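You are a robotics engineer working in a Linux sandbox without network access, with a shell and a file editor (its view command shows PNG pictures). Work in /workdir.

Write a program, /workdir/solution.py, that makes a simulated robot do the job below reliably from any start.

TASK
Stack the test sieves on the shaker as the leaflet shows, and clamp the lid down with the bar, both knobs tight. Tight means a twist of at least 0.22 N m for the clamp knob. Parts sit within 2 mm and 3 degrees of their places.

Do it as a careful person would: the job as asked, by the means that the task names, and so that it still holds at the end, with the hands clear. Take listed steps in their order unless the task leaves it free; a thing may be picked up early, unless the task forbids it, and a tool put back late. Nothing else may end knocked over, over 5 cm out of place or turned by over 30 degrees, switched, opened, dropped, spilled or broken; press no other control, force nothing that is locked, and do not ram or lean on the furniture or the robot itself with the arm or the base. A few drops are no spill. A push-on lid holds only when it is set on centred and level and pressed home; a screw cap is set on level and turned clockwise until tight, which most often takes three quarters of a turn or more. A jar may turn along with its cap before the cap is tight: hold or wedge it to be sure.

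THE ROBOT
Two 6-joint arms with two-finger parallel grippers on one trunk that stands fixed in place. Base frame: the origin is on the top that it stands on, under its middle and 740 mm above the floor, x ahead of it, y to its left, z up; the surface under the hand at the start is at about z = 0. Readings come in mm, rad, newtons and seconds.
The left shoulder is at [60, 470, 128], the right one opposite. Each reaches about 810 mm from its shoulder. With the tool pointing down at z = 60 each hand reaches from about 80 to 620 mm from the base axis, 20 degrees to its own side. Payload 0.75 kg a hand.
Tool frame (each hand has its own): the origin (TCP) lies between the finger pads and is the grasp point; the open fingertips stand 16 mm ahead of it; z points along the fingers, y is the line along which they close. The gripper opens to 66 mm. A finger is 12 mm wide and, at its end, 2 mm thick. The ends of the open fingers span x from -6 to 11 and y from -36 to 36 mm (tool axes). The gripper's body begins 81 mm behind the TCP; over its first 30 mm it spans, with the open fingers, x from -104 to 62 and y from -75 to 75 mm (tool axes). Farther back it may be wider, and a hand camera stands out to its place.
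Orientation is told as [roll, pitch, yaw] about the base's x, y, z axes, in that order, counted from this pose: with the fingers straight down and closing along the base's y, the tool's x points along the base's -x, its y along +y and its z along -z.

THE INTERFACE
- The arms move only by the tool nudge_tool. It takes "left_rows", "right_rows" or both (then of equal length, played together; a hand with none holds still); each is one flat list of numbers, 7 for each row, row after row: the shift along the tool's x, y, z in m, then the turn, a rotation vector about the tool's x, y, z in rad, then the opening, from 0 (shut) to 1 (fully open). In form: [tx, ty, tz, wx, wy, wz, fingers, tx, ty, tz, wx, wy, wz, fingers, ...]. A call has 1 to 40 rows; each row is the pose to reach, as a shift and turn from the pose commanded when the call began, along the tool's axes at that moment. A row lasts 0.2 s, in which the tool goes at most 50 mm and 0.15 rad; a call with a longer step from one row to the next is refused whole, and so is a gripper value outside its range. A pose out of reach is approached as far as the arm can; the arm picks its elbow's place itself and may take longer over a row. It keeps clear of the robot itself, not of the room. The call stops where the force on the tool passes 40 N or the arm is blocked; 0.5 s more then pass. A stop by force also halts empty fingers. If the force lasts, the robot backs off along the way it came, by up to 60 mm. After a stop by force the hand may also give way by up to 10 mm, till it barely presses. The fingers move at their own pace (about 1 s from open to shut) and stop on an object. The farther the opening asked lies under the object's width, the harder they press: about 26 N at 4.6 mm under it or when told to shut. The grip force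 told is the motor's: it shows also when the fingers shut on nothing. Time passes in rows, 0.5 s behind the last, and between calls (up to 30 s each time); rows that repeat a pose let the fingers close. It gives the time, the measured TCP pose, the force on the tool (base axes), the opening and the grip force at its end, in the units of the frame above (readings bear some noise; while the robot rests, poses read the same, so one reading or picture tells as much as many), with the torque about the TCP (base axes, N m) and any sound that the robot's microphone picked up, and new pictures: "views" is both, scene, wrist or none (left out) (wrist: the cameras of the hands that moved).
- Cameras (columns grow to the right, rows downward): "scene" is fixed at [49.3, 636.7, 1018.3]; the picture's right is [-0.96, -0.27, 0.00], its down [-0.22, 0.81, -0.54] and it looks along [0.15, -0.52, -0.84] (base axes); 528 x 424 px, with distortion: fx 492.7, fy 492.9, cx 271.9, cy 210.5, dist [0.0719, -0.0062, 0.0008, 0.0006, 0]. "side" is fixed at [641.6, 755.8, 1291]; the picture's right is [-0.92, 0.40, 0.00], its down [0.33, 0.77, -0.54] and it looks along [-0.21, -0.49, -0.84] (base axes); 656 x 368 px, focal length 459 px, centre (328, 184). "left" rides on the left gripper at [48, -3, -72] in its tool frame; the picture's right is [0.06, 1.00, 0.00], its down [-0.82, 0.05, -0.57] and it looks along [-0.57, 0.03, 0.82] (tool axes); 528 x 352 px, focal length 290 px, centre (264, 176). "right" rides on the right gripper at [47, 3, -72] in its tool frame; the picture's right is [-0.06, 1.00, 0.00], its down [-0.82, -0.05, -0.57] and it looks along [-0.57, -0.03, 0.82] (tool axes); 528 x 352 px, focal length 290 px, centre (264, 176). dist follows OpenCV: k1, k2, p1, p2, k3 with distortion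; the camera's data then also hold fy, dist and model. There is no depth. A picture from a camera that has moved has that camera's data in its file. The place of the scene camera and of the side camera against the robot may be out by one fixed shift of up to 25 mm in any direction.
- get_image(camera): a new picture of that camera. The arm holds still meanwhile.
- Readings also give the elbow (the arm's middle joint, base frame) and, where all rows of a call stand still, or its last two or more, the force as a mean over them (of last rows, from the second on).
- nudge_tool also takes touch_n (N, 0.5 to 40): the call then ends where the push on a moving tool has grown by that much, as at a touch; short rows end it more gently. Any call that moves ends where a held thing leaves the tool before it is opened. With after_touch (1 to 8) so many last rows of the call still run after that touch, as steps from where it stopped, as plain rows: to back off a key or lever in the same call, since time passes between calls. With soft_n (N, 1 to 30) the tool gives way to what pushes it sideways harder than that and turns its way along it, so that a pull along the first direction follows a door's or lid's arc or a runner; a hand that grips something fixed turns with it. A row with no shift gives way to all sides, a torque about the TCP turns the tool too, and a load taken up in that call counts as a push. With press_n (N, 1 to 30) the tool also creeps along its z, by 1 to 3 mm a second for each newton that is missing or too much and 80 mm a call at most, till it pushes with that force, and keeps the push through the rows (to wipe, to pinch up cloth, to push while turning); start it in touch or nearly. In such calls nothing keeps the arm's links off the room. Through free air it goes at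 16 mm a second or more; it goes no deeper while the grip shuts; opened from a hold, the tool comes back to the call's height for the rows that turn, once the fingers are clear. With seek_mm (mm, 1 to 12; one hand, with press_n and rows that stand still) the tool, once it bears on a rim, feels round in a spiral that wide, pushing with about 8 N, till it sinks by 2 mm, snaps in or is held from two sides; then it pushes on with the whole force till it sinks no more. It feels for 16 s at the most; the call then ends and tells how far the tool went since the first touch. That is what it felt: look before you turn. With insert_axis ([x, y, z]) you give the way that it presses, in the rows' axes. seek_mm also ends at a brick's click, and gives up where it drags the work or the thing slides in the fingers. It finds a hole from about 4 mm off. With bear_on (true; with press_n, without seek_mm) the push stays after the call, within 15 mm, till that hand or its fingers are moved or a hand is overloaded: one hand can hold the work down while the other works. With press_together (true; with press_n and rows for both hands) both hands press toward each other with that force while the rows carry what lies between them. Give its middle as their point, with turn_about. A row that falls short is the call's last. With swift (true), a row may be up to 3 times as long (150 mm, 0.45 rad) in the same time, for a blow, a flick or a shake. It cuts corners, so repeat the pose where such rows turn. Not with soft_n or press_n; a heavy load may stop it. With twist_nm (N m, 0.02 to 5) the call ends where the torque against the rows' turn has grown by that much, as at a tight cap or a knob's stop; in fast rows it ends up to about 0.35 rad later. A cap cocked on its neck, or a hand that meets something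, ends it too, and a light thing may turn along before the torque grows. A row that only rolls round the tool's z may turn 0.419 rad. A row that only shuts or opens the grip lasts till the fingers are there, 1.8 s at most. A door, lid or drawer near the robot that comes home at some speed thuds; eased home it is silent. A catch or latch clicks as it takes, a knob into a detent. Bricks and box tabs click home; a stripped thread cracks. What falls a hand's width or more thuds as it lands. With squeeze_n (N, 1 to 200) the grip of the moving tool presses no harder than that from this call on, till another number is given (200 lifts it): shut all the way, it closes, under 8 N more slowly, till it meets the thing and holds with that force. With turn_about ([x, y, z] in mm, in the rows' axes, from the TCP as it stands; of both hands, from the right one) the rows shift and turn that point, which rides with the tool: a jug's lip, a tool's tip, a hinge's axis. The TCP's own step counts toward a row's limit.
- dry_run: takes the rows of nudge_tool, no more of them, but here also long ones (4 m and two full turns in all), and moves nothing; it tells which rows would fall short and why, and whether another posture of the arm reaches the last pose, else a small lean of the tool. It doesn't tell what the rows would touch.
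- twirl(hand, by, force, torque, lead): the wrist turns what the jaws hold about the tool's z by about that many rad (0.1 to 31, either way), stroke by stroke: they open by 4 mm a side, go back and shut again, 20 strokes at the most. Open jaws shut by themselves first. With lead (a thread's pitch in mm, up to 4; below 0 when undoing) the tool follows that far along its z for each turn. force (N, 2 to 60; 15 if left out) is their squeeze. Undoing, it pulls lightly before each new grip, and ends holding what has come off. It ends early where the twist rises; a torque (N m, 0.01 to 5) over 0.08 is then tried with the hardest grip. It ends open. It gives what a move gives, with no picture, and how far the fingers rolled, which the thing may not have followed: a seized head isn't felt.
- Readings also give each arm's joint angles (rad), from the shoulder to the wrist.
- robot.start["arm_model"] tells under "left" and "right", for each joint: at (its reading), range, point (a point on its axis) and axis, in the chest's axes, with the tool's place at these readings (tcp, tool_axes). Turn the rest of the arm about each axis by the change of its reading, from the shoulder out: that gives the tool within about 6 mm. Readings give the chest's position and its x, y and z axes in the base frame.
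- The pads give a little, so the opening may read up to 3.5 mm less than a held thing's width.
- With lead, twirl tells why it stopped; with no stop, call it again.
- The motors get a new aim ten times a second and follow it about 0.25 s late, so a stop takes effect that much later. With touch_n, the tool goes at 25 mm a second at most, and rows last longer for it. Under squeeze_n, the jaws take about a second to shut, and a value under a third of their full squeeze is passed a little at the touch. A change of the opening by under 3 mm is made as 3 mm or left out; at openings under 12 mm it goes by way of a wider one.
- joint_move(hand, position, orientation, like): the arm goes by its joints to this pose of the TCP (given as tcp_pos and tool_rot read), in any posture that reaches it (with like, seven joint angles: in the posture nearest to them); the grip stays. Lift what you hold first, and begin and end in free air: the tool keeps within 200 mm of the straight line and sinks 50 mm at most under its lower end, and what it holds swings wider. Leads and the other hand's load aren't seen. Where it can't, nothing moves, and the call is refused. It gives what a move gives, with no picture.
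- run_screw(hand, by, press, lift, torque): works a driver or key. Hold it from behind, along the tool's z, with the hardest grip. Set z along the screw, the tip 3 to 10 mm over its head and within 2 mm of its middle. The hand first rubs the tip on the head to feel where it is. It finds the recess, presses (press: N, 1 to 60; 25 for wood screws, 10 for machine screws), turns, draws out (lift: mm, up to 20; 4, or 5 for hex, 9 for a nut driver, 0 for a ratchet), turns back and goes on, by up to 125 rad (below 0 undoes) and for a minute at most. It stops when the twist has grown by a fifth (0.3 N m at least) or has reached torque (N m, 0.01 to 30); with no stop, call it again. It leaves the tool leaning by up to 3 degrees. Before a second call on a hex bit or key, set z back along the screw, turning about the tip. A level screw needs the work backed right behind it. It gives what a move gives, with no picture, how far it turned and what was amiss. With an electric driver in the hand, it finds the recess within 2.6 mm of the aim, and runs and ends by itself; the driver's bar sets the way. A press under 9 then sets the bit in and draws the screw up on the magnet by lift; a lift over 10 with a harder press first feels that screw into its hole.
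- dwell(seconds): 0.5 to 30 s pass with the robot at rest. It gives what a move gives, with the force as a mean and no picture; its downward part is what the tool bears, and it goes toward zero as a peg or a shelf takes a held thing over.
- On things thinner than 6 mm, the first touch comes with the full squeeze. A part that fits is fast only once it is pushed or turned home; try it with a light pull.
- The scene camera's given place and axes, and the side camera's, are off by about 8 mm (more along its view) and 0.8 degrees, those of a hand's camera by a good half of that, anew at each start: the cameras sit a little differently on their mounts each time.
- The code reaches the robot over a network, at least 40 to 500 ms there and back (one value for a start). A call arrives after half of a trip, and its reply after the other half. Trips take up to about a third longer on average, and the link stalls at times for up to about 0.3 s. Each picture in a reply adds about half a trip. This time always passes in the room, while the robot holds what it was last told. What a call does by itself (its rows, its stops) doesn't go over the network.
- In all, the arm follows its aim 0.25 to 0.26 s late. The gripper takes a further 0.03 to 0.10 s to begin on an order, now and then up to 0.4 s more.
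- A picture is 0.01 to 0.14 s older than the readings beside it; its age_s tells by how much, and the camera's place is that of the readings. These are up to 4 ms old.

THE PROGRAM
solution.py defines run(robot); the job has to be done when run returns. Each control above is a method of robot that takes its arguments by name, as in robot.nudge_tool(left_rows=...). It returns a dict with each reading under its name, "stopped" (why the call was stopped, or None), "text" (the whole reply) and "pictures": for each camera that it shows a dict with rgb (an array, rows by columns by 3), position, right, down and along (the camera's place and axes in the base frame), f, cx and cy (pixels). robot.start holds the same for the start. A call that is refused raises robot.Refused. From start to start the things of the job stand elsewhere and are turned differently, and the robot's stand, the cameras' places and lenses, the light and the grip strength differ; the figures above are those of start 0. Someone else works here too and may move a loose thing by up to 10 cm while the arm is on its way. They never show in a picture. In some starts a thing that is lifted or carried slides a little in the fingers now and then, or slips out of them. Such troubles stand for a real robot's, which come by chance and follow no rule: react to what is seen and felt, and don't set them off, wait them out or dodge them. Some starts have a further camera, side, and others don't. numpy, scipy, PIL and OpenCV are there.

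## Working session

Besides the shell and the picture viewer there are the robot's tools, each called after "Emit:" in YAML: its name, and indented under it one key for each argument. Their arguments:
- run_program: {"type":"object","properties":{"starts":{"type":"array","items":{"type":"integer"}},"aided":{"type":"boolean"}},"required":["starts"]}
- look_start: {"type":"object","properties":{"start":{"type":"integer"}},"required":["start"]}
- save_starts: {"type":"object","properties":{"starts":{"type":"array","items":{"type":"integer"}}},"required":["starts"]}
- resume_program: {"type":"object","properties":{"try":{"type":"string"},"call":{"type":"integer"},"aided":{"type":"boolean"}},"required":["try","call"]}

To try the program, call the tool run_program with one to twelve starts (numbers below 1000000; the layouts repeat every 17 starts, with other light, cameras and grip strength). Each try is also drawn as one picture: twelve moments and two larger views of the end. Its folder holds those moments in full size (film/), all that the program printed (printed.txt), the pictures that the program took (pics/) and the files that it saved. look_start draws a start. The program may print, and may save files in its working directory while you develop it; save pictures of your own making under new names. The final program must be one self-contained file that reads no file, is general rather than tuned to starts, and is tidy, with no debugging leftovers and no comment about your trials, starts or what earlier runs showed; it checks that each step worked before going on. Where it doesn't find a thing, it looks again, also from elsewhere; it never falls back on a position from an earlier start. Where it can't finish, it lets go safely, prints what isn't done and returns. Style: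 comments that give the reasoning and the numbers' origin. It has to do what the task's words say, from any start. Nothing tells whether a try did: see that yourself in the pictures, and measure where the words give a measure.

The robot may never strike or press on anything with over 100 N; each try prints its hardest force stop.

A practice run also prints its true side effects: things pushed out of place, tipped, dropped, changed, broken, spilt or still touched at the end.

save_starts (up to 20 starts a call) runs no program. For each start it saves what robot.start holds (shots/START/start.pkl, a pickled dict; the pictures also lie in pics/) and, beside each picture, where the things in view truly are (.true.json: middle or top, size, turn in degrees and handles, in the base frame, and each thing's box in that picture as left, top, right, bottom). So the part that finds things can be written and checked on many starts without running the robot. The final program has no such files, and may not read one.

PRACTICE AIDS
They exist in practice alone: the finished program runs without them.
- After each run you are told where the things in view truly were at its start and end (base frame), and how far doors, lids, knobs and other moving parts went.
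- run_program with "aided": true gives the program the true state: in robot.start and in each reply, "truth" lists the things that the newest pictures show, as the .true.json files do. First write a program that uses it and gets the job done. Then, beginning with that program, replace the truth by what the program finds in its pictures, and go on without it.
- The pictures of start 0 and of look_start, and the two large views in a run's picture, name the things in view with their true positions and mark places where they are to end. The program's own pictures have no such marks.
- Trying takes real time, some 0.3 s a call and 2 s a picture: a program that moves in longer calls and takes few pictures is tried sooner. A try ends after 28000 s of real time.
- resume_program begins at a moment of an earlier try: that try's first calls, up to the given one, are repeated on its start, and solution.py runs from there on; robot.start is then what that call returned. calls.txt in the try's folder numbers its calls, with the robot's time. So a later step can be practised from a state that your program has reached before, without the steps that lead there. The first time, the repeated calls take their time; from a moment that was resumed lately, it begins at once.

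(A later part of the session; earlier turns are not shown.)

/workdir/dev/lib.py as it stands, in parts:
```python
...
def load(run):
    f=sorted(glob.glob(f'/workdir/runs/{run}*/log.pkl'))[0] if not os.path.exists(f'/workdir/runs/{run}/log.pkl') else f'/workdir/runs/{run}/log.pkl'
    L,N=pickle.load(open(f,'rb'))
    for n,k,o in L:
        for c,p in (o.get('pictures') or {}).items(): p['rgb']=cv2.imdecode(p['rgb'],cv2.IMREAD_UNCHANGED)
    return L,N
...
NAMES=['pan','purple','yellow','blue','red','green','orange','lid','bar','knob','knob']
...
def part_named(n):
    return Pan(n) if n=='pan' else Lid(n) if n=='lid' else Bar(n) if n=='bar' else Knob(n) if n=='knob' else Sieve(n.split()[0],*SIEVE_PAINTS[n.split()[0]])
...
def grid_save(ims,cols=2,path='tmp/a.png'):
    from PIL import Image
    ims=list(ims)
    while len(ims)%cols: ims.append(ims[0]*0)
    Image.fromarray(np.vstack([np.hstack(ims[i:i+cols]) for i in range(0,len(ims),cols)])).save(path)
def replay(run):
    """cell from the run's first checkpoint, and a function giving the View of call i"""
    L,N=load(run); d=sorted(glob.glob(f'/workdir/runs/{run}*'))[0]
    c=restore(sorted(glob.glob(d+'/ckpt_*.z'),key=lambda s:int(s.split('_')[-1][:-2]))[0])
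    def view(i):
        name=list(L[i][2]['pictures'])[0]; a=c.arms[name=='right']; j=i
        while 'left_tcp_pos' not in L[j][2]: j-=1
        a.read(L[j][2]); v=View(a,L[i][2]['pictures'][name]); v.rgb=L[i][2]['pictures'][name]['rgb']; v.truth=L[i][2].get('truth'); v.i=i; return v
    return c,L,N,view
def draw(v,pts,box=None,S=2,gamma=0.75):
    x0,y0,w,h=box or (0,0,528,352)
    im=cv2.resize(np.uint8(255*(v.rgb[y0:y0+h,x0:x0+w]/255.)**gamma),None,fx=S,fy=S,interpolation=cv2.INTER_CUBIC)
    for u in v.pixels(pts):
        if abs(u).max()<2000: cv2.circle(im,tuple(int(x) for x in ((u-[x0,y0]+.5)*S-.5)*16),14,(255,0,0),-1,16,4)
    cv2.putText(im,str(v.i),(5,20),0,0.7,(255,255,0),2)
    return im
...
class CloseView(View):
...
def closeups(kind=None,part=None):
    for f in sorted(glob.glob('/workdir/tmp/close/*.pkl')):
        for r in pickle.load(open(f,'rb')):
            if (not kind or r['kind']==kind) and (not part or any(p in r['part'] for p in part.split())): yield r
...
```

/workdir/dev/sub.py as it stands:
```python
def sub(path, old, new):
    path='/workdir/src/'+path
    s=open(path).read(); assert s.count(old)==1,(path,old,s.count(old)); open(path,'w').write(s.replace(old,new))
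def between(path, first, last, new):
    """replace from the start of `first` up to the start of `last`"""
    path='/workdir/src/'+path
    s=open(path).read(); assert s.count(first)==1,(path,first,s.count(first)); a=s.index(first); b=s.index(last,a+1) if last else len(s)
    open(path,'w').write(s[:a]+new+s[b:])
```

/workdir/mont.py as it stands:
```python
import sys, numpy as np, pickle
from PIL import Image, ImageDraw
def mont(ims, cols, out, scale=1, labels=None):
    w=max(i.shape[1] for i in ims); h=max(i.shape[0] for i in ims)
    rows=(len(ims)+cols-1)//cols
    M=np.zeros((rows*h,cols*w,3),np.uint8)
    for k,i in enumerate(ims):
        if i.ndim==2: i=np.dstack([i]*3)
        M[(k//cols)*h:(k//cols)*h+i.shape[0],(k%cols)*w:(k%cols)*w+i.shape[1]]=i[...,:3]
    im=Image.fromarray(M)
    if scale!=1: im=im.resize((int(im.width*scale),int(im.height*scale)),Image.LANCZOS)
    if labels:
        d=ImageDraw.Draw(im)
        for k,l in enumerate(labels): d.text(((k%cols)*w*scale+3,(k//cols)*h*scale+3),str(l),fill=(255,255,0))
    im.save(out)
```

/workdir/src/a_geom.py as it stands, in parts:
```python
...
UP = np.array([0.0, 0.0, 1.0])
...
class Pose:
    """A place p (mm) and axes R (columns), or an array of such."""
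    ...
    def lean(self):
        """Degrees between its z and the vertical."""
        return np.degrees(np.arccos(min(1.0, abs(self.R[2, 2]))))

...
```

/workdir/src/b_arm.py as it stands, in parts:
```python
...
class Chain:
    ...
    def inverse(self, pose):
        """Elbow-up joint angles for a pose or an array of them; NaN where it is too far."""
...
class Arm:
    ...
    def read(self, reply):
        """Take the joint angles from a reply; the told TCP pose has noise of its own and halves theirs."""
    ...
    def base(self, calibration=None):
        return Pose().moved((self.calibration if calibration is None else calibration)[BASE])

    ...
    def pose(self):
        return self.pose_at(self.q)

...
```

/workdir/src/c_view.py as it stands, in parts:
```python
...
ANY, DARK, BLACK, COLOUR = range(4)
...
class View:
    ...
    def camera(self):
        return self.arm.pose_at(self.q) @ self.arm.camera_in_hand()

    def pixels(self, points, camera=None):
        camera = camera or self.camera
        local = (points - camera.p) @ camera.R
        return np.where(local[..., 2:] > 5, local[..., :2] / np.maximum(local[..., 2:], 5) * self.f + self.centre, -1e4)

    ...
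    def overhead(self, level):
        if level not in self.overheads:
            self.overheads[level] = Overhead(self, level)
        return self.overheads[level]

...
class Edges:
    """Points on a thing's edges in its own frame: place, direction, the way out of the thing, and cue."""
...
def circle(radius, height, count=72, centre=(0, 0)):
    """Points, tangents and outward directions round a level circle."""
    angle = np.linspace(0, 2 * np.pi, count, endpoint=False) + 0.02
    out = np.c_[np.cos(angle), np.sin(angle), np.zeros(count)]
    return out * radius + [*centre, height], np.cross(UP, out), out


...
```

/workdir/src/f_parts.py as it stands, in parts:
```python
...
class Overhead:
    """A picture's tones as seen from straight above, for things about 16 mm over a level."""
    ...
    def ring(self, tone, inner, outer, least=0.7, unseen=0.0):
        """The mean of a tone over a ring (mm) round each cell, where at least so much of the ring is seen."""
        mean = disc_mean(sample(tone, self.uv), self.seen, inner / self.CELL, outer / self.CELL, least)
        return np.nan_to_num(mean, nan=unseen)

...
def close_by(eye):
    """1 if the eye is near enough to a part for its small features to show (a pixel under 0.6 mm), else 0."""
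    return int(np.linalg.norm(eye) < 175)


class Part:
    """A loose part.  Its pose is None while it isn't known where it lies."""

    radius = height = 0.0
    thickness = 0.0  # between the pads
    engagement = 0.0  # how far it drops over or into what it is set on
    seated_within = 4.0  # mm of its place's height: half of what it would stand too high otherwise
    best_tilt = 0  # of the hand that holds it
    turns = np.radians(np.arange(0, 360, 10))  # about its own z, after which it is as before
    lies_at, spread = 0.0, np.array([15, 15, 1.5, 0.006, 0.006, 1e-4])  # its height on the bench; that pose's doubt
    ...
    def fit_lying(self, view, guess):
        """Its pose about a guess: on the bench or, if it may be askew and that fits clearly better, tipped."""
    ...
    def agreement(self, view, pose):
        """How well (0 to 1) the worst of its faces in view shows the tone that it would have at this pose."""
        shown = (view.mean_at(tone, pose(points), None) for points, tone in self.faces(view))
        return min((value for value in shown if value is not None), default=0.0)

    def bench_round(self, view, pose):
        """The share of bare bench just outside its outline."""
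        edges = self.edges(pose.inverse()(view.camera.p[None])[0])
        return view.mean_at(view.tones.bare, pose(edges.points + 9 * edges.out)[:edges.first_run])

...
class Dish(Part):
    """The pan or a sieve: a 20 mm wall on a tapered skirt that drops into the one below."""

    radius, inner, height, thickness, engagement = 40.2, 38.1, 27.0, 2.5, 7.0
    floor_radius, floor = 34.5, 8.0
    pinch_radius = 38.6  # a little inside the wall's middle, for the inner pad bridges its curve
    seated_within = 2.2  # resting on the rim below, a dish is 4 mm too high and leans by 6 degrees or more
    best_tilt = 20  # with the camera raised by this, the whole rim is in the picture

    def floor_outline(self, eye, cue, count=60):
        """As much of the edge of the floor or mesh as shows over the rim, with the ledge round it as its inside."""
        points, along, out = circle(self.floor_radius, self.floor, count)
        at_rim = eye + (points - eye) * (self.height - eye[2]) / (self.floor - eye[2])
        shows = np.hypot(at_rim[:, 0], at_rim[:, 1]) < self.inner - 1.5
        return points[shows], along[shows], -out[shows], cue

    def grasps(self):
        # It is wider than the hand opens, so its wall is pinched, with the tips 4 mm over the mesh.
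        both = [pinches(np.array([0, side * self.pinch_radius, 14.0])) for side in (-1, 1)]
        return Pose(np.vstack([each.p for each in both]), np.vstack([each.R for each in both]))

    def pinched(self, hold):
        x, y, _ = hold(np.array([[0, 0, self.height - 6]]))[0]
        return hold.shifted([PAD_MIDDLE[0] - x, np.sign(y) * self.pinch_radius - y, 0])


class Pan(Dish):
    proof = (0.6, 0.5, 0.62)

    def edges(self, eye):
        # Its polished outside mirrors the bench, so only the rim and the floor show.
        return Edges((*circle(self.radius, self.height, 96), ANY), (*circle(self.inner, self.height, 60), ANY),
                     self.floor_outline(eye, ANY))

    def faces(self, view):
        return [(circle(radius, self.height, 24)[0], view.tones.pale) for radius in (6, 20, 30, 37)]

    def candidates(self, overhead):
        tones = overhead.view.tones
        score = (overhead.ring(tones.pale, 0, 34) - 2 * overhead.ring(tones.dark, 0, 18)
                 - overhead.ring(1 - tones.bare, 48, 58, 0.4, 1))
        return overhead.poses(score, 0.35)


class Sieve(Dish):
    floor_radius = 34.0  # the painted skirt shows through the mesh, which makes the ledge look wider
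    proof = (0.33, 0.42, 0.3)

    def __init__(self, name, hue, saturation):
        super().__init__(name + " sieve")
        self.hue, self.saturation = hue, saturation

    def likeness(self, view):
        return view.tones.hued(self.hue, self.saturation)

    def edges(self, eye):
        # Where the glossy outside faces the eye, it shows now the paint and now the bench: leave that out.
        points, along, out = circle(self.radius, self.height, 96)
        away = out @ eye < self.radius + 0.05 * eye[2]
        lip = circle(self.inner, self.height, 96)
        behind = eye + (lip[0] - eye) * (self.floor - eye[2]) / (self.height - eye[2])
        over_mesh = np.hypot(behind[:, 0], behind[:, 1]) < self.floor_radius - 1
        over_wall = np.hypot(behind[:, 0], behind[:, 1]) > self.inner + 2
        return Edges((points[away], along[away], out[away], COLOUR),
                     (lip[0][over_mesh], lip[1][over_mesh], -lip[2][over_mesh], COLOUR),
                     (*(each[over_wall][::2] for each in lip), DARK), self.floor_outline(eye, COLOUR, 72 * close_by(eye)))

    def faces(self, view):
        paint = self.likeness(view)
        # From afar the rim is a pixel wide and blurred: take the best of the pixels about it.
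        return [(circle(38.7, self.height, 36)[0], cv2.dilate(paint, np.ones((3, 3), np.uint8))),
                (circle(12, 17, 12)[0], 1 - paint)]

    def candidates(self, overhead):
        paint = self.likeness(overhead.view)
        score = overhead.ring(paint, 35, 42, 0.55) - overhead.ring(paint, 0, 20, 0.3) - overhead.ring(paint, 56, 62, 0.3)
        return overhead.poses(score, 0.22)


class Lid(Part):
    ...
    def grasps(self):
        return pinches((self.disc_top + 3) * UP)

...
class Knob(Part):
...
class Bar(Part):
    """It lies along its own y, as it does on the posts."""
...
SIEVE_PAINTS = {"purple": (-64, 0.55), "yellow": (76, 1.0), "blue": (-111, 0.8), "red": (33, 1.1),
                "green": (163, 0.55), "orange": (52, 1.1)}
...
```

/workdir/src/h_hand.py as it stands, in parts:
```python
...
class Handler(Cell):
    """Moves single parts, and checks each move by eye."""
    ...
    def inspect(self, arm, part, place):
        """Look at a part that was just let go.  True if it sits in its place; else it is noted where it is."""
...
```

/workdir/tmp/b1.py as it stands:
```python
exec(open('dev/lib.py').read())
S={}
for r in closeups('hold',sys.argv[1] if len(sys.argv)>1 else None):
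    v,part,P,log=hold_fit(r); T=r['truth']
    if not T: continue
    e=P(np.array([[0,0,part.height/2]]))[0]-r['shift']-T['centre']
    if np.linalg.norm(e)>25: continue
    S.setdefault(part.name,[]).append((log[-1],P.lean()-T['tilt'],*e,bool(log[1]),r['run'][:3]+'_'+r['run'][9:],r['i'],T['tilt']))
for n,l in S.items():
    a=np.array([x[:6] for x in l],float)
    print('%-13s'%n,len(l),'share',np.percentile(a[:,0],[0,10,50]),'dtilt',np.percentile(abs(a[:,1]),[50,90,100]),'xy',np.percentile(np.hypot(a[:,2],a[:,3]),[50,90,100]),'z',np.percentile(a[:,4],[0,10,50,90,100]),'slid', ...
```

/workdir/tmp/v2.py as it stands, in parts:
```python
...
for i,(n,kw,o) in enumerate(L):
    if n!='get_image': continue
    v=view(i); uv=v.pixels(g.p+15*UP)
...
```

View /workdir/tmp/a.png

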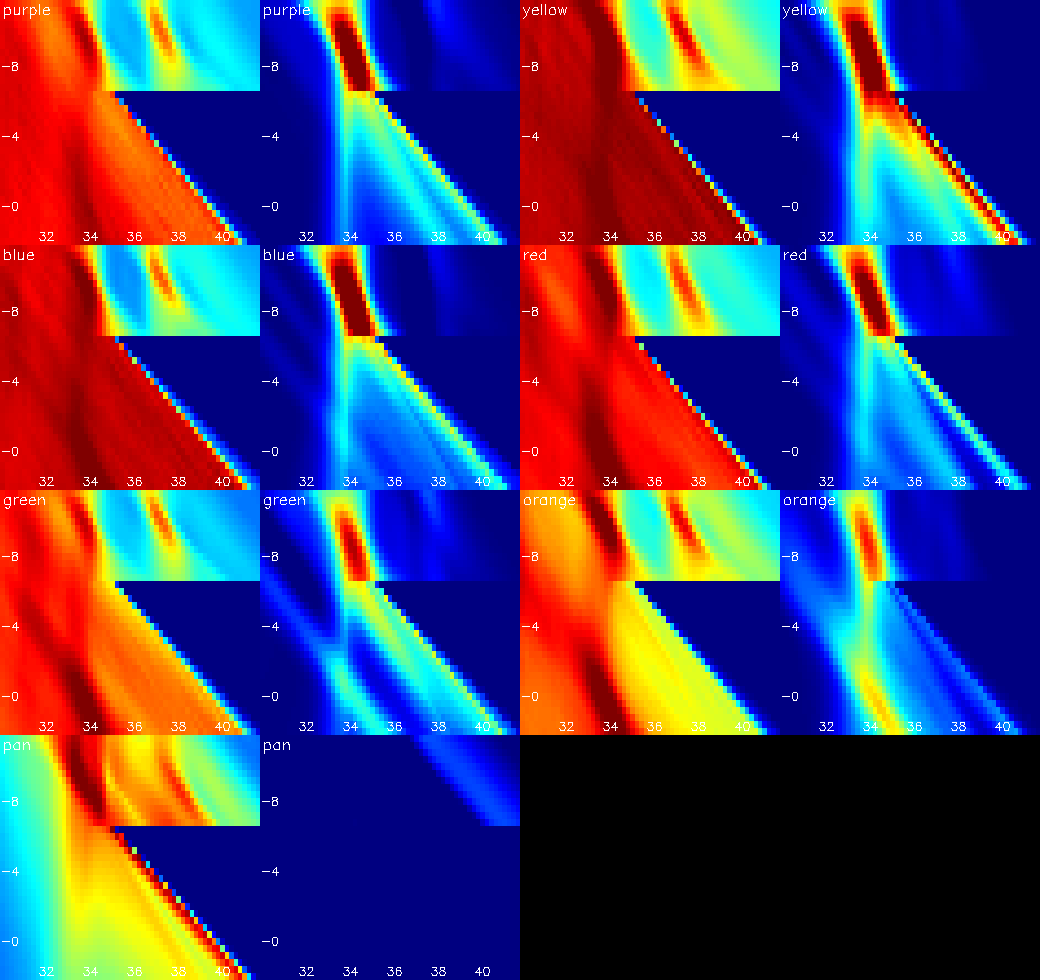

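```bash
cd /workdir && python - <<'E'
exec(open('/workdir/dev/sub.py').read())
between('f_parts.py','    def floor_outline(','    def grasps(self):\n        # It is wider','''    def inside(self, eye, radius, height, cue, count):
        """As much of a circle down inside it as shows over the rim and past the ledge round the floor."""
        points, along, out = circle(radius, height, count)
        shows = radius_at(self.height, eye, points) < self.inner - 1.5
        shows &= (height >= self.floor) | (radius_at(self.floor, eye, points) < self.floor_radius - 1)
        return points[shows], along[shows], -out[shows], cue

''')
sub('f_parts.py','''class Part:
''','''def radius_at(height, eye, points):
    """How far from a part's axis the rays from the eye to the points cross a height."""
    return np.linalg.norm((eye + (points - eye) * (height - eye[2]) / (points[:, 2:] - eye[2]))[:, :2], axis=1)


class Part:
''')
sub('f_parts.py','self.floor_outline(eye, ANY))','self.inside(eye, self.floor_radius, self.floor, ANY, 60))')
sub('f_parts.py','    floor_radius, floor = 34.5, 8.0\n','    floor_radius, floor = 34.0, 8.6\n')
sub('f_parts.py','    floor_radius = 34.0  # the painted skirt shows through the mesh, which makes the ledge look wider\n','')
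between('f_parts.py','        behind = eye + (lip[0] - eye)','    def faces(self, view):\n        paint','''        behind = radius_at(self.floor, eye, lip[0])
        over_mesh, over_wall = behind < self.floor_radius - 1, behind > self.inner + 2
        # From close by, the mesh's edge shows, the corner behind the ledge, and through the mesh the skirt's foot.
        within = (self.floor_radius, self.floor, COLOUR), (37.1, 10, ANY), (33.6, 0.3, ANY)
        return Edges((points[away], along[away], out[away], COLOUR),
                     (lip[0][over_mesh], lip[1][over_mesh], -lip[2][over_mesh], COLOUR),
                     (*(each[over_wall][::2] for each in lip), DARK),
                     *(self.inside(eye, *each, 60 * close_by(eye)) for each in within))

''')
E
cat > dev/collect_far.py <<'E'
"""collect_far.py RUN... : survey pictures into tmp/far/RUN.pkl"""
exec(open('dev/lib.py').read())
os.makedirs('tmp/far',exist_ok=True)
for d in sys.argv[1:]:
    run=os.path.basename(d.rstrip('/')); st=run.split('start')[1]
    if os.path.exists(f'tmp/far/{st}.pkl') or not glob.glob(d+'/ckpt_*.z'): continue
    c,L,N,view=replay(run); out=[]; last=min(int(s.split('_')[-1][:-2]) for s in glob.glob(d+'/ckpt_*.z'))
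    sh=-(c.arms[0].base().inverse().p+c.arms[1].base().inverse().p)/2*[1,1,0]; sh=-sh*-1
    T=max((o.get('truth') or [] for n,k,o in L[:last]),key=len)
    for i,(n,k,o) in enumerate(L[:last+1]):
        if n!='get_image': continue
        v=view(i); a=v.arm
        out.append(dict(run=run,i=i,png=cv2.imencode('.png',v.rgb)[1],f=v.f,centre=v.centre,free=np.packbits(v.free),bench=a.bench_colour,cam=(v.camera.p,v.camera.R),truth=T,shift=sh))
    pickle.dump(out,open(f'tmp/far/{st}.pkl','wb')); print(run,len(out),sh,len(T),end='; ')
E
python dev/collect_far.py runs/026* runs/024* runs/023* & python tmp/b1.py "pan sieve"; wait
```

```text
026_start19 32 [-329.72  -19.81   -0.  ] 14; 026_start20 34 [-326.62 -124.3     0.  ] 15; 026_start25 32 [-278.04   34.85   -0.  ] 15; 026_start26 32 [-328.29 -112.53    0.  ] 15; 026_start27 41 [-326.54 -122.1    -0.  ] 15; 026_start31 40 [-330.78  -10.85   -0.  ] 14; 026_start32 32 [-335.49   26.88   -0.  ] 14; 026_start33 32 [-330.9  -115.02   -0.  ] 15; 024_start10 40 [-326.57 -120.4     0.  ] 15; 024_start11 32 [-277.88 -117.35   -0.  ] 15; 024_start12 32 [-337.37  -20.88   -0.  ] 14; 024_start13 32 [-331.69 -119.48   -0.  ] 15; 024_start3 32 [-326.67 -124.23    0.  ] 15; 024_start6 39 [-321.84 -117.19    0.  ] 15; 024_start8 32 [-278.34   34.84   -0.  ] 15; 024_start9 32 [-328.23 -112.78    0.  ] 15; 023_start1 32 [-323.36   33.3    -0.  ] 14; 023_start4 32 [-332.13   74.15   -0.  ] 14; 023_start5 32 [-333.38  -18.32   -0.  ] 14; 023_start7 32 [-325.56 -119.61   -0.  ] 15; pan           48 share [0.74 0.8  0.86] dtilt [0.45 1.09 2.6 ] xy [ 2.49  6.51 10.07] z [-0.7  -0.6   0.41  1.3   3.15] slid 1 [('024_3', 104)]
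purple sieve  52 share [0.57 0.68 0.78] dtilt [0.39 0.67 1.41] xy [2.03 7.16 9.44] z [-1.11 -0.53  0.2   0.99  1.48] slid 2 []
yellow sieve  47 share [0.68 0.72 0.79] dtilt [0.42 0.88 1.98] xy [ 2.39  6.98 10.15] z [-2.63 -0.42  0.4   1.19  2.37] slid 2 []
blue sieve    51 share [0.67 0.73 0.79] dtilt [0.42 0.84 1.25] xy [2.36 6.59 9.67] z [-1.41 -0.7   0.19  1.28  2.3 ] slid 3 []
red sieve     56 share [0.63 0.71 0.77] dtilt [0.49 1.13 1.66] xy [ 2.47  7.22 10.2 ] z [-1.05 -0.66  0.42  1.45  2.3 ] slid 5 []
green sieve   57 share [0.6  0.64 0.72] dtilt [0.35 0.8  1.34] xy [2.31 6.84 9.85] z [-1.8  -0.38  0.47  1.09  2.04] slid 3 []
orange sieve  45 share [0.55 0.65 0.73] dtilt [0.32 0.69 1.15] xy [2.08 6.51 9.75] z [-1.29 -0.59  0.25  1.02  2.04] slid 0 []
```

```bash
cd /workdir && cat > tmp/b3.py <<'E'
exec(open('dev/lib.py').read())
S={}
for r in closeups('inspect',sys.argv[1] if len(sys.argv)>1 else None):
    v=CloseView(r); part=part_named(r['part']); place=Pose(*r['guess']); T=r['truth']
    A=type('A',(),dict(look=lambda s:v,name=r['arm']))(); got=[]; note=lambda *a,**k: got.append(k); log=[]; say=lambda *a: log.append(a)
    good=Handler.inspect(None,A,part,place); P=Pose(*got[0]['pose']); d=P.p-place.p
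    S.setdefault(part.name,[]).append((log[-1][4],P.lean(),np.hypot(*d[:2]),d[2],good,r['run'][:3]+'_'+r['run'][9:],r['i'],T and T['tilt'],place.p[2]))
for n,l in S.items():
    a=np.array([x[:5] for x in l],float)
    print('%-13s'%n,len(l),'share',np.percentile(a[:,0],[0,10,50]),'lean',np.percentile(abs(a[:,1]),[50,90,100]),'xy',np.percentile(a[:,2],[50,90,100]),'z',np.percentile(a[:,3],[0,10,50,90,100]),[(x[5],x[6],x[7],int(x[8])) for x in l if not x[4]][:5])
E
cat > dev/t_far.py <<'E'
"""t_far.py K N [names] : detection fits on the far pictures, share K of N, cached per start in tmp/det/"""
exec(open('dev/lib.py').read())
os.makedirs('tmp/det',exist_ok=True)
parts=[Pan('pan')]+[Sieve(n,*p) for n,p in SIEVE_PAINTS.items()]+[Lid('lid'),Bar('bar'),Knob('knob')]
want=sys.argv[3].split() if len(sys.argv)>3 and sys.argv[3] else NAMES
files=sorted(glob.glob('tmp/far/*.pkl'))
if len(sys.argv)>4: files=['tmp/far/%s.pkl'%s for s in sys.argv[4].split()]
for f in files[int(sys.argv[1])::int(sys.argv[2])]:
    st=os.path.basename(f)[:-4]; R={n:[] for n in want}
    for r in pickle.load(open(f,'rb')):
        v=CloseView(r); o=Overhead(v); tr=[np.r_[t['centre'][:2]]+r['shift'][:2] for t in r['truth'][:11]]
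        for j,p in enumerate(parts):
            if NAMES[j] not in want: continue
            for g in p.candidates(o):
                fit=p.fit_lying(v,g); d=[np.linalg.norm(fit.pose.p[:2]-t) for t in tr]; k=int(np.argmin(d)); good=NAMES[k]==NAMES[j] and d[k]<35
                R[NAMES[j]].append(dict(st=st,i=v.i,name=NAMES[j],k=k,good=good,share=fit.share,ag=p.agreement(v,fit.pose),br=p.bench_round(v,fit.pose),iv=fit.in_view,p=fit.pose.p,near=NAMES[k] if d[k]<60 else '',base=fit.pose.p-r['shift']))
    for n in R: pickle.dump(R[n],open(f'tmp/det/{st}_{n}.pkl','wb'))
E
cat > dev/t_far2.py <<'E'
exec(open('dev/lib.py').read())
for n in (sys.argv[1].split() if len(sys.argv)>1 else NAMES[:10]):
    R=[r for f in glob.glob(f'tmp/det/*_{n}.pkl') for r in pickle.load(open(f,'rb')) if r['iv']>.75]; pr=part_named(n).proof
    g=[r for r in R if r['good']]; b=[r for r in R if not r['good']]
    margin=lambda r:min(r['share']-pr[0],r['ag']-pr[1],r['br']-pr[2])
    per={}
    for r in g: per.setdefault((r['st'],r['k']),[]).append(margin(r)>0)
    print(n,pr,len(g),*[(k,np.percentile([r[k] for r in g],[0,5,20,50])) for k in ('share','ag','br')],'pass %.2f'%np.mean([margin(r)>0 for r in g]),'weak',[(k[0],sum(v),len(v)) for k,v in per.items() if sum(v)<max(2,len(v)/2)])
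    print('    bad',[(r['st'],r['i'],*[round(float(r[k]),2) for k in ('share','ag','br')],r['near'] or r['base'][:2].astype(int).tolist()) for r in sorted(b,key=lambda r:-margin(r))[:4]])
E
export OMP_NUM_THREADS=1 OPENBLAS_NUM_THREADS=1; python tmp/b3.py "pan sieve" & python dev/t_far.py 0 2; wait
```

```text
pan           22 share [0.82 0.85 0.91] lean [0.32 0.44 0.66] xy [0.39 0.82 0.98] z [-0.67 -0.58 -0.25  0.3   0.77] []
purple sieve  23 share [0.79 0.81 0.84] lean [0.35 0.59 4.53] xy [0.58 1.2  2.65] z [-0.81 -0.36 -0.13  0.32  4.07] [('026_25', 139, 5, 62)]
yellow sieve  22 share [0.8  0.84 0.89] lean [0.34 0.54 0.63] xy [0.63 1.42 2.02] z [-0.98 -0.36  0.01  0.83  1.99] []
blue sieve    23 share [0.76 0.8  0.84] lean [0.22 0.33 4.6 ] xy [0.8  1.35 1.55] z [-0.94 -0.6  -0.03  0.18  3.66] [('026_20', 183, 5, 102)]
red sieve     28 share [0.76 0.81 0.84] lean [0.3  0.49 0.69] xy [0.8  1.48 2.02] z [-0.91 -0.55 -0.01  0.34  1.08] []
green sieve   21 share [0.67 0.8  0.83] lean [0.21 0.5  1.4 ] xy [0.41 1.13 1.2 ] z [-1.02 -0.45  0.04  0.3   0.66] []
orange sieve  21 share [0.76 0.79 0.83] lean [0.16 0.36 0.42] xy [0.67 1.05 1.5 ] z [-0.7  -0.49 -0.04  0.3   0.37] []
```

```bash
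cd /workdir && export OMP_NUM_THREADS=1 OPENBLAS_NUM_THREADS=1; time python dev/t_far.py 1 2; python dev/t_far2.py
```

```text
pan (0.6, 0.5, 0.62) 232 ('share', array([0.09, 0.18, 0.48, 0.66])) ('ag', array([0.1 , 0.37, 0.52, 0.99])) ('br', array([0.53, 0.7 , 0.78, 0.96])) pass 0.62 weak [('12', 5, 11), ('5', 5, 13), ('8', 3, 9), ('32', 5, 11), ('31', 2, 14)]
    bad [('13', 75, 0.91, 0.5, 0.63, 'purple'), ('32', 89, 0.64, 0.49, 0.92, 'lid'), ('20', 4, 0.59, 0.76, 0.58, [590, -32]), ('20', 55, 0.82, 0.44, 0.59, 'purple')]
purple (0.33, 0.42, 0.3) 154 ('share', array([0.27, 0.46, 0.54, 0.64])) ('ag', array([0.64, 0.78, 0.88, 0.95])) ('br', array([0.87, 1.  , 1.  , 1.  ])) pass 0.99 weak []
    bad [('27', 92, 0.06, 0.11, 1.0, [122, 106])]
yellow (0.33, 0.42, 0.3) 125 ('share', array([0.42, 0.57, 0.66, 0.77])) ('ag', array([0.6 , 0.9 , 0.96, 0.99])) ('br', array([0.4 , 0.75, 1.  , 1.  ])) pass 1.00 weak []
    bad [('9', 63, 0.12, 0.23, 0.81, [306, -71]), ('10', 6, 0.09, 0.14, 1.0, [55, -170]), ('5', 30, 0.12, 0.14, 0.56, [186, -390]), ('12', 9, 0.12, 0.14, 0.09, [128, -358])]
blue (0.33, 0.42, 0.3) 114 ('share', array([0.51, 0.59, 0.68, 0.75])) ('ag', array([0.62, 0.79, 0.97, 1.  ])) ('br', array([0.77, 0.85, 0.99, 1.  ])) pass 1.00 weak [('11', 1, 1), ('3', 1, 1)]
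    bad [('8', 59, 0.19, 0.28, 0.42, [604, -596]), ('7', 12, 0.1, 0.13, 1.0, [374, 499]), ('8', 33, 0.1, 0.13, 1.0, [451, 250]), ('8', 33, 0.15, 0.11, 0.79, [394, 275])]
red (0.33, 0.42, 0.3) 158 ('share', array([0.47, 0.56, 0.66, 0.75])) ('ag', array([0.51, 0.82, 0.93, 0.98])) ('br', array([0.78, 0.95, 1.  , 1.  ])) pass 1.00 weak []
    bad [('9', 4, 0.09, 0.12, 1.0, [347, -293]), ('10', 16, 0.09, 0.11, 1.0, [207, -291]), ('26', 15, 0.08, 0.11, 1.0, [330, -310]), ('10', 16, 0.08, 0.11, 1.0, [240, -293])]
green (0.33, 0.42, 0.3) 82 ('share', array([0.38, 0.49, 0.65, 0.76])) ('ag', array([0.86, 0.9 , 0.97, 0.99])) ('br', array([0.44, 0.97, 1.  , 1.  ])) pass 1.00 weak [('13', 1, 1), ('25', 1, 1), ('12', 1, 1)]
    bad [('19', 80, 0.09, 0.15, 0.36, [129, 51]), ('32', 50, 0.13, 0.13, 0.59, [198, 379]), ('7', 40, 0.08, 0.12, 1.0, [238, 521]), ('27', 46, 0.11, 0.08, 0.02, [764, 209])]
orange (0.33, 0.42, 0.3) 174 ('share', array([0.45, 0.57, 0.65, 0.77])) ('ag', array([0.69, 0.81, 0.95, 0.99])) ('br', array([0.24, 0.74, 0.91, 1.  ])) pass 0.99 weak []
    bad [('12', 33, 0.19, 0.27, 0.59, [318, 251]), ('6', 91, 0.12, 0.34, 0.34, [426, -20]), ('7', 80, 0.11, 0.19, 0.43, [405, 233]), ('19', 26, 0.11, 0.16, 0.83, [43, 335])]
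lid (0.7, 0.65, 0.6) 127 ('share', array([0.43, 0.85, 0.95, 1.  ])) ('ag', array([0.63, 0.74, 0.87, 0.97])) ('br', array([0.85, 0.99, 1.  , 1.  ])) pass 0.97 weak [('8', 1, 1)]
    bad [('9', 11, 0.77, 0.48, 1.0, 'pan'), ('4', 18, 0.51, 0.47, 0.75, 'purple'), ('33', 23, 0.52, 0.4, 0.61, 'purple'), ('26', 20, 0.45, 0.4, 0.63, 'blue')]
bar (0.8, 0.4, 0.3) 93 ('share', array([0.6 , 0.75, 0.91, 0.98])) ('ag', array([0.  , 0.52, 0.6 , 1.  ])) ('br', array([0.  , 0.38, 0.75, 1.  ])) pass 0.89 weak [('33', 1, 2), ('11', 1, 1)]
    bad [('13', 57, 0.76, 0.85, 1.0, 'bar'), ('5', 13, 0.69, 0.78, 0.97, 'bar'), ('1', 50, 0.68, 0.29, 1.0, 'bar'), ('25', 63, 0.79, 0.2, 0.98, [752, -574])]
knob (0.76, 0.5, 0.6) 344 ('share', array([0.23, 0.53, 1.  , 1.  ])) ('ag', array([0.38, 0.67, 0.79, 0.95])) ('br', array([0.56, 0.87, 1.  , 1.  ])) pass 0.90 weak []
    bad [('5', 77, 0.7, 0.83, 0.91, [461, 43]), ('9', 51, 0.65, 0.4, 0.56, [325, -16]), ('12', 59, 0.65, 0.56, 0.77, [484, -332]), ('7', 20, 0.65, 0.76, 0.56, 'green')]
real	6m9.040s
user	6m4.149s
sys	0m4.843s
```

```bash
cd /workdir && cat > tmp/t4.py <<'E'
exec(open('dev/lib.py').read())
R=[r for f in glob.glob(f'tmp/det/*_pan.pkl') for r in pickle.load(open(f,'rb')) if r['iv']>.75]
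best={}
for r in R:
    if r['good'] and r['share']>best.get((r['st'],r['i']),{'share':-1})['share']: best[r['st'],r['i']]=r
g=list(best.values()); print(len(g),*[(k,np.percentile([r[k] for r in g],[0,5,10,20,50])) for k in ('share','ag','br')])
print([(r['st'],r['i'],*[round(float(r[k]),2) for k in ('share','ag','br')]) for r in g if r['share']<.5 or r['ag']<.75 or r['br']<.7])
print([(r['st'],r['i'],*[round(float(r[k]),2) for k in ('share','ag','br')],r['near'] or r['base'][:2].astype(int).tolist()) for r in R if not r['good'] and r['share']>.44 and r['ag']>.55 and r['br']>.6])
E
python tmp/t4.py
```

```text
215 ('share', array([0.09, 0.29, 0.39, 0.54, 0.67])) ('ag', array([0.1 , 0.37, 0.45, 0.7 , 1.  ])) ('br', array([0.53, 0.71, 0.74, 0.82, 0.97]))
[('12', 9, 0.34, 0.49, 0.79), ('12', 13, 0.42, 0.76, 0.97), ('12', 41, 0.15, 0.37, 0.89), ('13', 9, 0.38, 0.42, 0.79), ('13', 17, 0.63, 0.71, 0.92), ('13', 54, 0.17, 0.3, 0.94), ('13', 63, 0.41, 0.5, 0.86), ('33', 4, 0.25, 0.41, 0.8), ('33', 37, 0.13, 0.38, 0.88), ('33', 40, 0.13, 0.32, 0.8), ('33', 50, 0.4, 0.3, 0.95), ('6', 4, 0.72, 0.74, 1.0), ('6', 12, 0.47, 0.67, 0.93), ('9', 4, 0.41, 0.31, 0.85), ('5', 6, 0.27, 0.37, 0.82), ('5', 9, 0.54, 0.51, 0.89), ('5', 13, 0.35, 0.1, 0.74), ('5', 26, 0.29, 0.38, 0.84), ('5', 55, 0.26, 0.41, 0.79), ('10', 6, 0.39, 0.38, 0.75), ('10', 11, 0.57, 0.32, 0.78), ('10', 16, 0.55, 0.74, 0.87), ('25', 6, 0.61, 0.64, 0.72), ('25', 12, 0.39, 0.69, 0.76), ('25', 18, 0.66, 0.98, 0.54), ('25', 43, 0.6, 1.0, 0.67), ('25', 52, 0.6, 1.0, 0.69), ('19', 4, 0.29, 0.36, 0.82), ('19', 6, 0.65, 1.0, 0.66), ('19', 35, 0.6, 0.54, 0.94), ('19', 49, 0.47, 0.56, 0.84), ('19', 68, 0.37, 0.57, 0.69), ('8', 9, 0.27, 0.53, 0.71), ('8', 13, 0.42, 0.74, 0.53), ('8', 28, 0.71, 0.91, 0.57), ('8', 40, 0.48, 1.0, 0.7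), ('8', 49, 0.56, 0.98, 0.66), ('7', 57, 0.49, 0.5, 0.76), ('32', 14, 0.09, 0.38, 0.83), ('32', 55, 0.33, 0.58, 0.78), ('11', 20, 0.37, 0.4, 0.93), ('3', 4, 0.66, 0.66, 0.94), ('3', 18, 0.59, 0.64, 0.95), ('3', 61, 0.15, 0.32, 0.78), ('1', 4, 0.57, 0.49, 0.99), ('1', 65, 0.17, 0.44, 0.83), ('27', 12, 0.35, 0.46, 0.7), ('27', 16, 0.58, 0.54, 0.79), ('4', 4, 0.6, 0.69, 0.97), ('4', 6, 0.68, 0.48, 0.86), ('4', 16, 0.71, 0.38, 0.88), ('20', 4, 0.56, 0.59, 0.96), ('20', 18, 0.33, 0.32, 0.96), ('31', 4, 0.61, 0.52, 0.84), ('31', 6, 0.38, 0.37, 0.92)]
[('13', 39, 0.46, 0.89, 1.0, 'lid')]
```

```bash
cd /workdir && cat >> dev/lib.py <<'E'
def far(st,i): return CloseView(next(r for r in pickle.load(open(f'/workdir/tmp/far/{st}.pkl','rb')) if r['i']==i))
def crop(v,p,pts=np.zeros((0,3)),w=100,S=2.6,gamma=0.8,text=''):
    u=v.pixels(p); x0,y0=int(np.clip(u[0]-w/2,0,528-w)),int(np.clip(u[1]-w/2,0,352-w)); im=draw(v,pts,(x0,y0,w,w),S,gamma)
    cv2.putText(im,text,(5,int(w*S)-6),0,0.5,(255,255,0),1); return im
E
cat > tmp/v6.py <<'E'
exec(open('dev/lib.py').read())
R=[r for f in glob.glob(f'tmp/det/*_pan.pkl') for r in pickle.load(open(f,'rb')) if r['iv']>.75]; ims=[]; p=Pan('pan')
for st,i,good in (('12',9,1),('13',63,1),('33',50,1),('5',9,1),('10',11,1),('19',35,1),('32',55,1),('1',4,1),('4',16,1),('31',4,1),('13',39,0),('13',75,0),('32',89,0),('20',4,0),('8',40,1),('25',18,1)):
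    r=max((r for r in R if r['st']==st and r['i']==i and r['good']==good),key=lambda r:r['share']*(1 if good else r['ag'])); v=far(st,i)
    ims.append(crop(v,r['p']+14*UP,circle(40.2,27,16)[0]+r['p'],text='%s %.2f %.2f %.2f'%(st,r['share'],r['ag'],r['br'])))
grid_save(ims,4)
E
python tmp/v6.py
```

```text
(no output)
```

View /workdir/tmp/a.png

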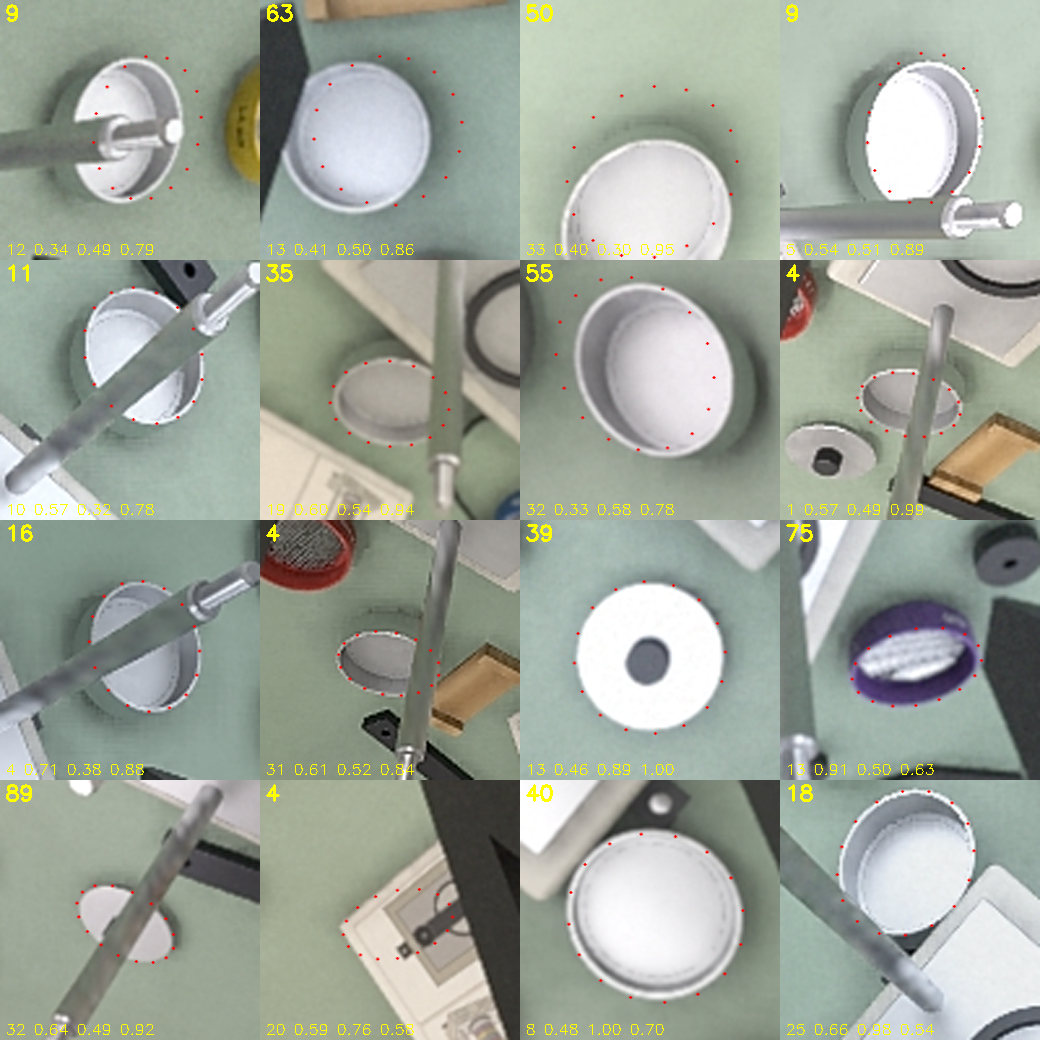

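```bash
cd /workdir && python - <<'E'
exec(open('/workdir/dev/sub.py').read())
between('f_parts.py','class Pan(Dish):','    def candidates(self, overhead):\n        tones = overhead.view.tones\n        score = (overhead.ring(tones.pale, 0, 34)','''class Pan(Dish):
    proof = (0.78, 0.65, 0.5)

    def edges(self, eye):
        # Its polished outside mirrors the bench, so only the rim shows and, from close by, the floor.
        near = 60 * close_by(eye)
        return Edges((*circle(self.radius, self.height, 96), ANY), (*circle(self.inner, self.height, near), ANY),
                     self.inside(eye, self.floor_radius, self.floor, ANY, near))

    def faces(self, view):
        # Its rim tells it from a sieve, and its middle from the lid, whose knob may look pale under a lamp.
        pale = view.tones.pale
        tones = {7: pale * (1 - 0.7 * view.tones.black), 20: pale, 30: pale, 37: pale}
        return [(circle(radius, self.height, 24)[0], tone) for radius, tone in tones.items()]

''')
E
export OMP_NUM_THREADS=1 OPENBLAS_NUM_THREADS=1; python dev/t_far.py 0 2 pan & python dev/t_far.py 1 2 pan; wait; python dev/t_far2.py pan
n=$(grep -n 'PLAN bar' runs/026_start26/say.txt | head -1 | cut -d: -f1); tail -n +$n runs/026_start26/say.txt | grep -v ' knob ' | cut -c1-170 | head -60
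```

```text
pan (0.78, 0.65, 0.5) 224 ('share', array([0.07, 0.18, 0.6 , 1.  ])) ('ag', array([0.1 , 0.4 , 0.51, 0.99])) ('br', array([0.52, 0.69, 0.76, 0.96])) pass 0.68 weak [('33', 5, 14), ('5', 6, 13)]
    bad [('32', 89, 0.66, 0.54, 0.92, 'lid'), ('5', 35, 0.61, 0.96, 0.38, [567, 100]), ('1', 34, 0.61, 0.98, 0.47, [581, 85]), ('32', 20, 0.61, 0.83, 0.55, [583, -197])]
[320] PLAN bar 0.0 24.12 right tilt 0 to [ -50. -175.    0.]
[324]       bar [ 112.72 -402.39    9.68] lean 2.68 share 0.97 iv 0.6 ag 0.97 br 0.72 
[324]   pick bar [-0.01  4.11  2.7  -0.46  4.49  0.01] [ 112.72 -402.39    9.68]
[326]    at [-0.49  0.7  -0.31  0.2   0.14  0.07]
[327]       bar [ 112.83 -402.68    9.81] lean 3.69 share 0.93 iv 0.61 ag 0.93 br 0.89 
[327]   pick bar [ 0.11 -0.29  0.13  1.01 -0.13  0.11] [ 112.83 -402.68    9.81]
[328]    at [ 0.24  0.63  0.06  0.01  0.25 -0.06]
[329]    width 29.7 23.1
[331]   hold  [72. 72.] w 29.7 [-0.01 -0.3  -0.15 -0.03 -0.54  0.23] share 0.99
[331]   bring 10.13 [1.05 0.52 1.54 0.06 1.08 1.61]
[331]    route 18 [[113, -401, 66], [53, -263, 81], [-47, -177, 48]]
[334]   hold  [71. 72.] w 29.7 [-0.21 -0.07 -0.    0.03  0.13  0.01] share 0.98
[336]    over [-0.05  0.32 24.44] down [ 0.16  0.87  1.72  0.04 -0.06  0.09]
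[339]   inspect bar [1.41 0.19 0.56 0.66 1.65 0.07] share 0.96 scores 87.15 81.28
[339] PLAN bar 23.28 23.28 left tilt 0 to [  0.   0. 208.]
[341]    route 18 [[-30, 344, 332], [-122, -105, 241], [-48, -176, 83]]
[344]       bar [ -47.97 -175.52   -0.64] lean 1.9 share 0.97 iv 0.62 ag 0.95 br 1.0 
[344]   pick bar [ 2.03 -0.52 -0.64  0.72  1.76  0.02] [ -47.97 -175.52   -0.64]
[347]    at [ 0.32 -0.2   0.6   0.08  0.    0.13]
[348]       bar [ -47.73 -175.51   -0.17] lean 1.5 share 0.95 iv 0.63 ag 0.99 br 1.0 
[348]   pick bar [ 0.24  0.    0.47  0.1  -0.5  -0.01] [ -47.73 -175.51   -0.17]
[349]    at [-0.08  0.1  -1.32 -0.12 -0.03  0.09]
[350]    width 29.7 23.0
[352]   hold  [73. 73.] w 29.7 [ 0.01 -0.27 -0.11  0.05 -0.56  0.01] share 0.99
[352]   bring 10.24 [ 0.95  0.29  1.21 -0.08  1.64  2.55]
[352]    route 18 [[-45, -177, 52], [-82, -140, 65], [-134, -89, 133], [-139, -62, 163], [-55, -7, 280], [0, 3, 257]]
[358]   hold  [76. 76.] w 29.7 [ 0.29  0.05 -0.05 -0.03 -0.08 -0.07] share 0.99
[362]    over [-0.44  0.15 25.14] down [-0.13  0.26 20.99 -2.78 -1.89  0.05]
[364]   hold  [76. 75.] w 29.7 [ 0.13 -0.01 -0.34 -0.06 -1.69 -0.02] share 0.99
[367]    over [-0.29 -0.09 25.19] down [-0.84  0.35 21.17 -2.69 -1.97  0.02]
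[369]   hold  [75. 75.] w 29.7 [ 0.22  0.   -0.27 -0.05 -1.49  0.04] share 0.99
[376]    over [-0.23  0.01 22.76] down [-1.07  0.9  21.07 -2.73 -2.09  0.07]
[378]   hold  [75. 77.] w 29.7 [ 0.22  0.01 -0.35 -0.1  -1.59 -0.05] share 0.99
[382]    over [-0.37  0.27 23.84] down [ 0.3   0.17 21.12 -2.89 -2.24  0.17]
[384]   hold  [73. 76.] w 29.7 [ 0.22  0.   -0.26 -0.1  -1.68  0.13] share 0.99
[386]    over [ 0.26  0.04 23.26] down [ 0.04  0.11 21.04 -2.98 -1.84  0.18]
[388]   hold  [74. 77.] w 29.5 [ 0.29  0.   -0.29 -0.06 -1.81 -0.25] share 0.99
[390]    over [ 0.46  0.06 24.45] down [ 0.7   0.48 21.33 -2.81 -2.34  0.3 ]
[391] SETBACK the bar doesn't go on
[391]   bring 7.45 [ 1.22  0.13  2.2  -0.01  0.68  2.77]
[391]    route 18 [[0, 5, 256], [-63, 3, 274], [-134, -3, 131], [-150, 30, 50]]
[398]    over [-0.28 -0.03 23.97] down [ 1.55 -0.9  -0.11 -0.08 -0.23  0.18]
[407]       bar [-148.9    19.99   -0.27] lean 3.96 share 0.99 iv 0.73 ag 0.75 br 1.0 new
[407]       bar [-148.66   65.23   -0.14] lean 4.09 share 0.64 iv 0.94 ag 0.0 br 1.0 new
[407]       bar [-148.96   20.22    0.38] lean 4.2 share 0.99 iv 0.73 ag 0.75 br 1.0 new
[407]    gone knob
[409]       bar [-411.76 -147.89    8.59] lean 1.98 share 0.36 iv 1.0 ag 0.98 br 0.24 new
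[409]       bar [-410.5  -148.78    4.92] lean 4.12 share 0.49 iv 1.0 ag 0.0 br 0.11 new
[409]       bar [-448.98 -151.63    2.86] lean 1.82 share 0.52 iv 0.84 ag 0.82 br 0.15 new
[409]       bar [-252.7  -104.86  213.71] lean 1.98 share 0.23 iv 0.68 ag 0.58 br 0.61 new
[409]       bar [-205.81  -87.5   213.93] lean 0.54 share 0.25 iv 0.74 ag 0.0 br 0.45 new
[414]       bar [-320.72  -97.09    7.42] lean 0.2 share 0.17 iv 0.83 ag 0.0 br 0.74 new
[416]       bar [-151.8    23.26   -1.74] lean 1.6 share 1.0 iv 0.62 ag 0.6 br 1.0 new
[418]       bar [ 313.24 -787.29    7.29] lean 0.13 share 0.19 iv 0.68 ag 0.14 br 0.1 new
[418]       bar [ 274.72 -758.16    6.67] lean 0.22 share 0.11 iv 0.88 ag 0.0 br 0.26 new
[432]       bar [-274.78 -797.63    9.4 ] lean 11.51 share 0.45 iv 0.67 ag 0.94 br 0.13 new
[437]       bar [-245.32 -799.74    8.24] lean 0.27 share 0.49 iv 0.62 ag 0.5 br 0.14 new
[437]       bar [-202.83 -763.6     7.5 ] lean 0.17 share 0.34 iv 0.84 ag 0.0 br 0.34 new
[437]       bar [-210.09 -769.79    7.5 ] lean 0.33 share 0.36 iv 0.8 ag 0.0 br 0.3 new
[437]       bar [ 180.4  -762.64    8.74] lean 0.97 share 0.38 iv 1.0 ag 0.32 br 0.03 new
```

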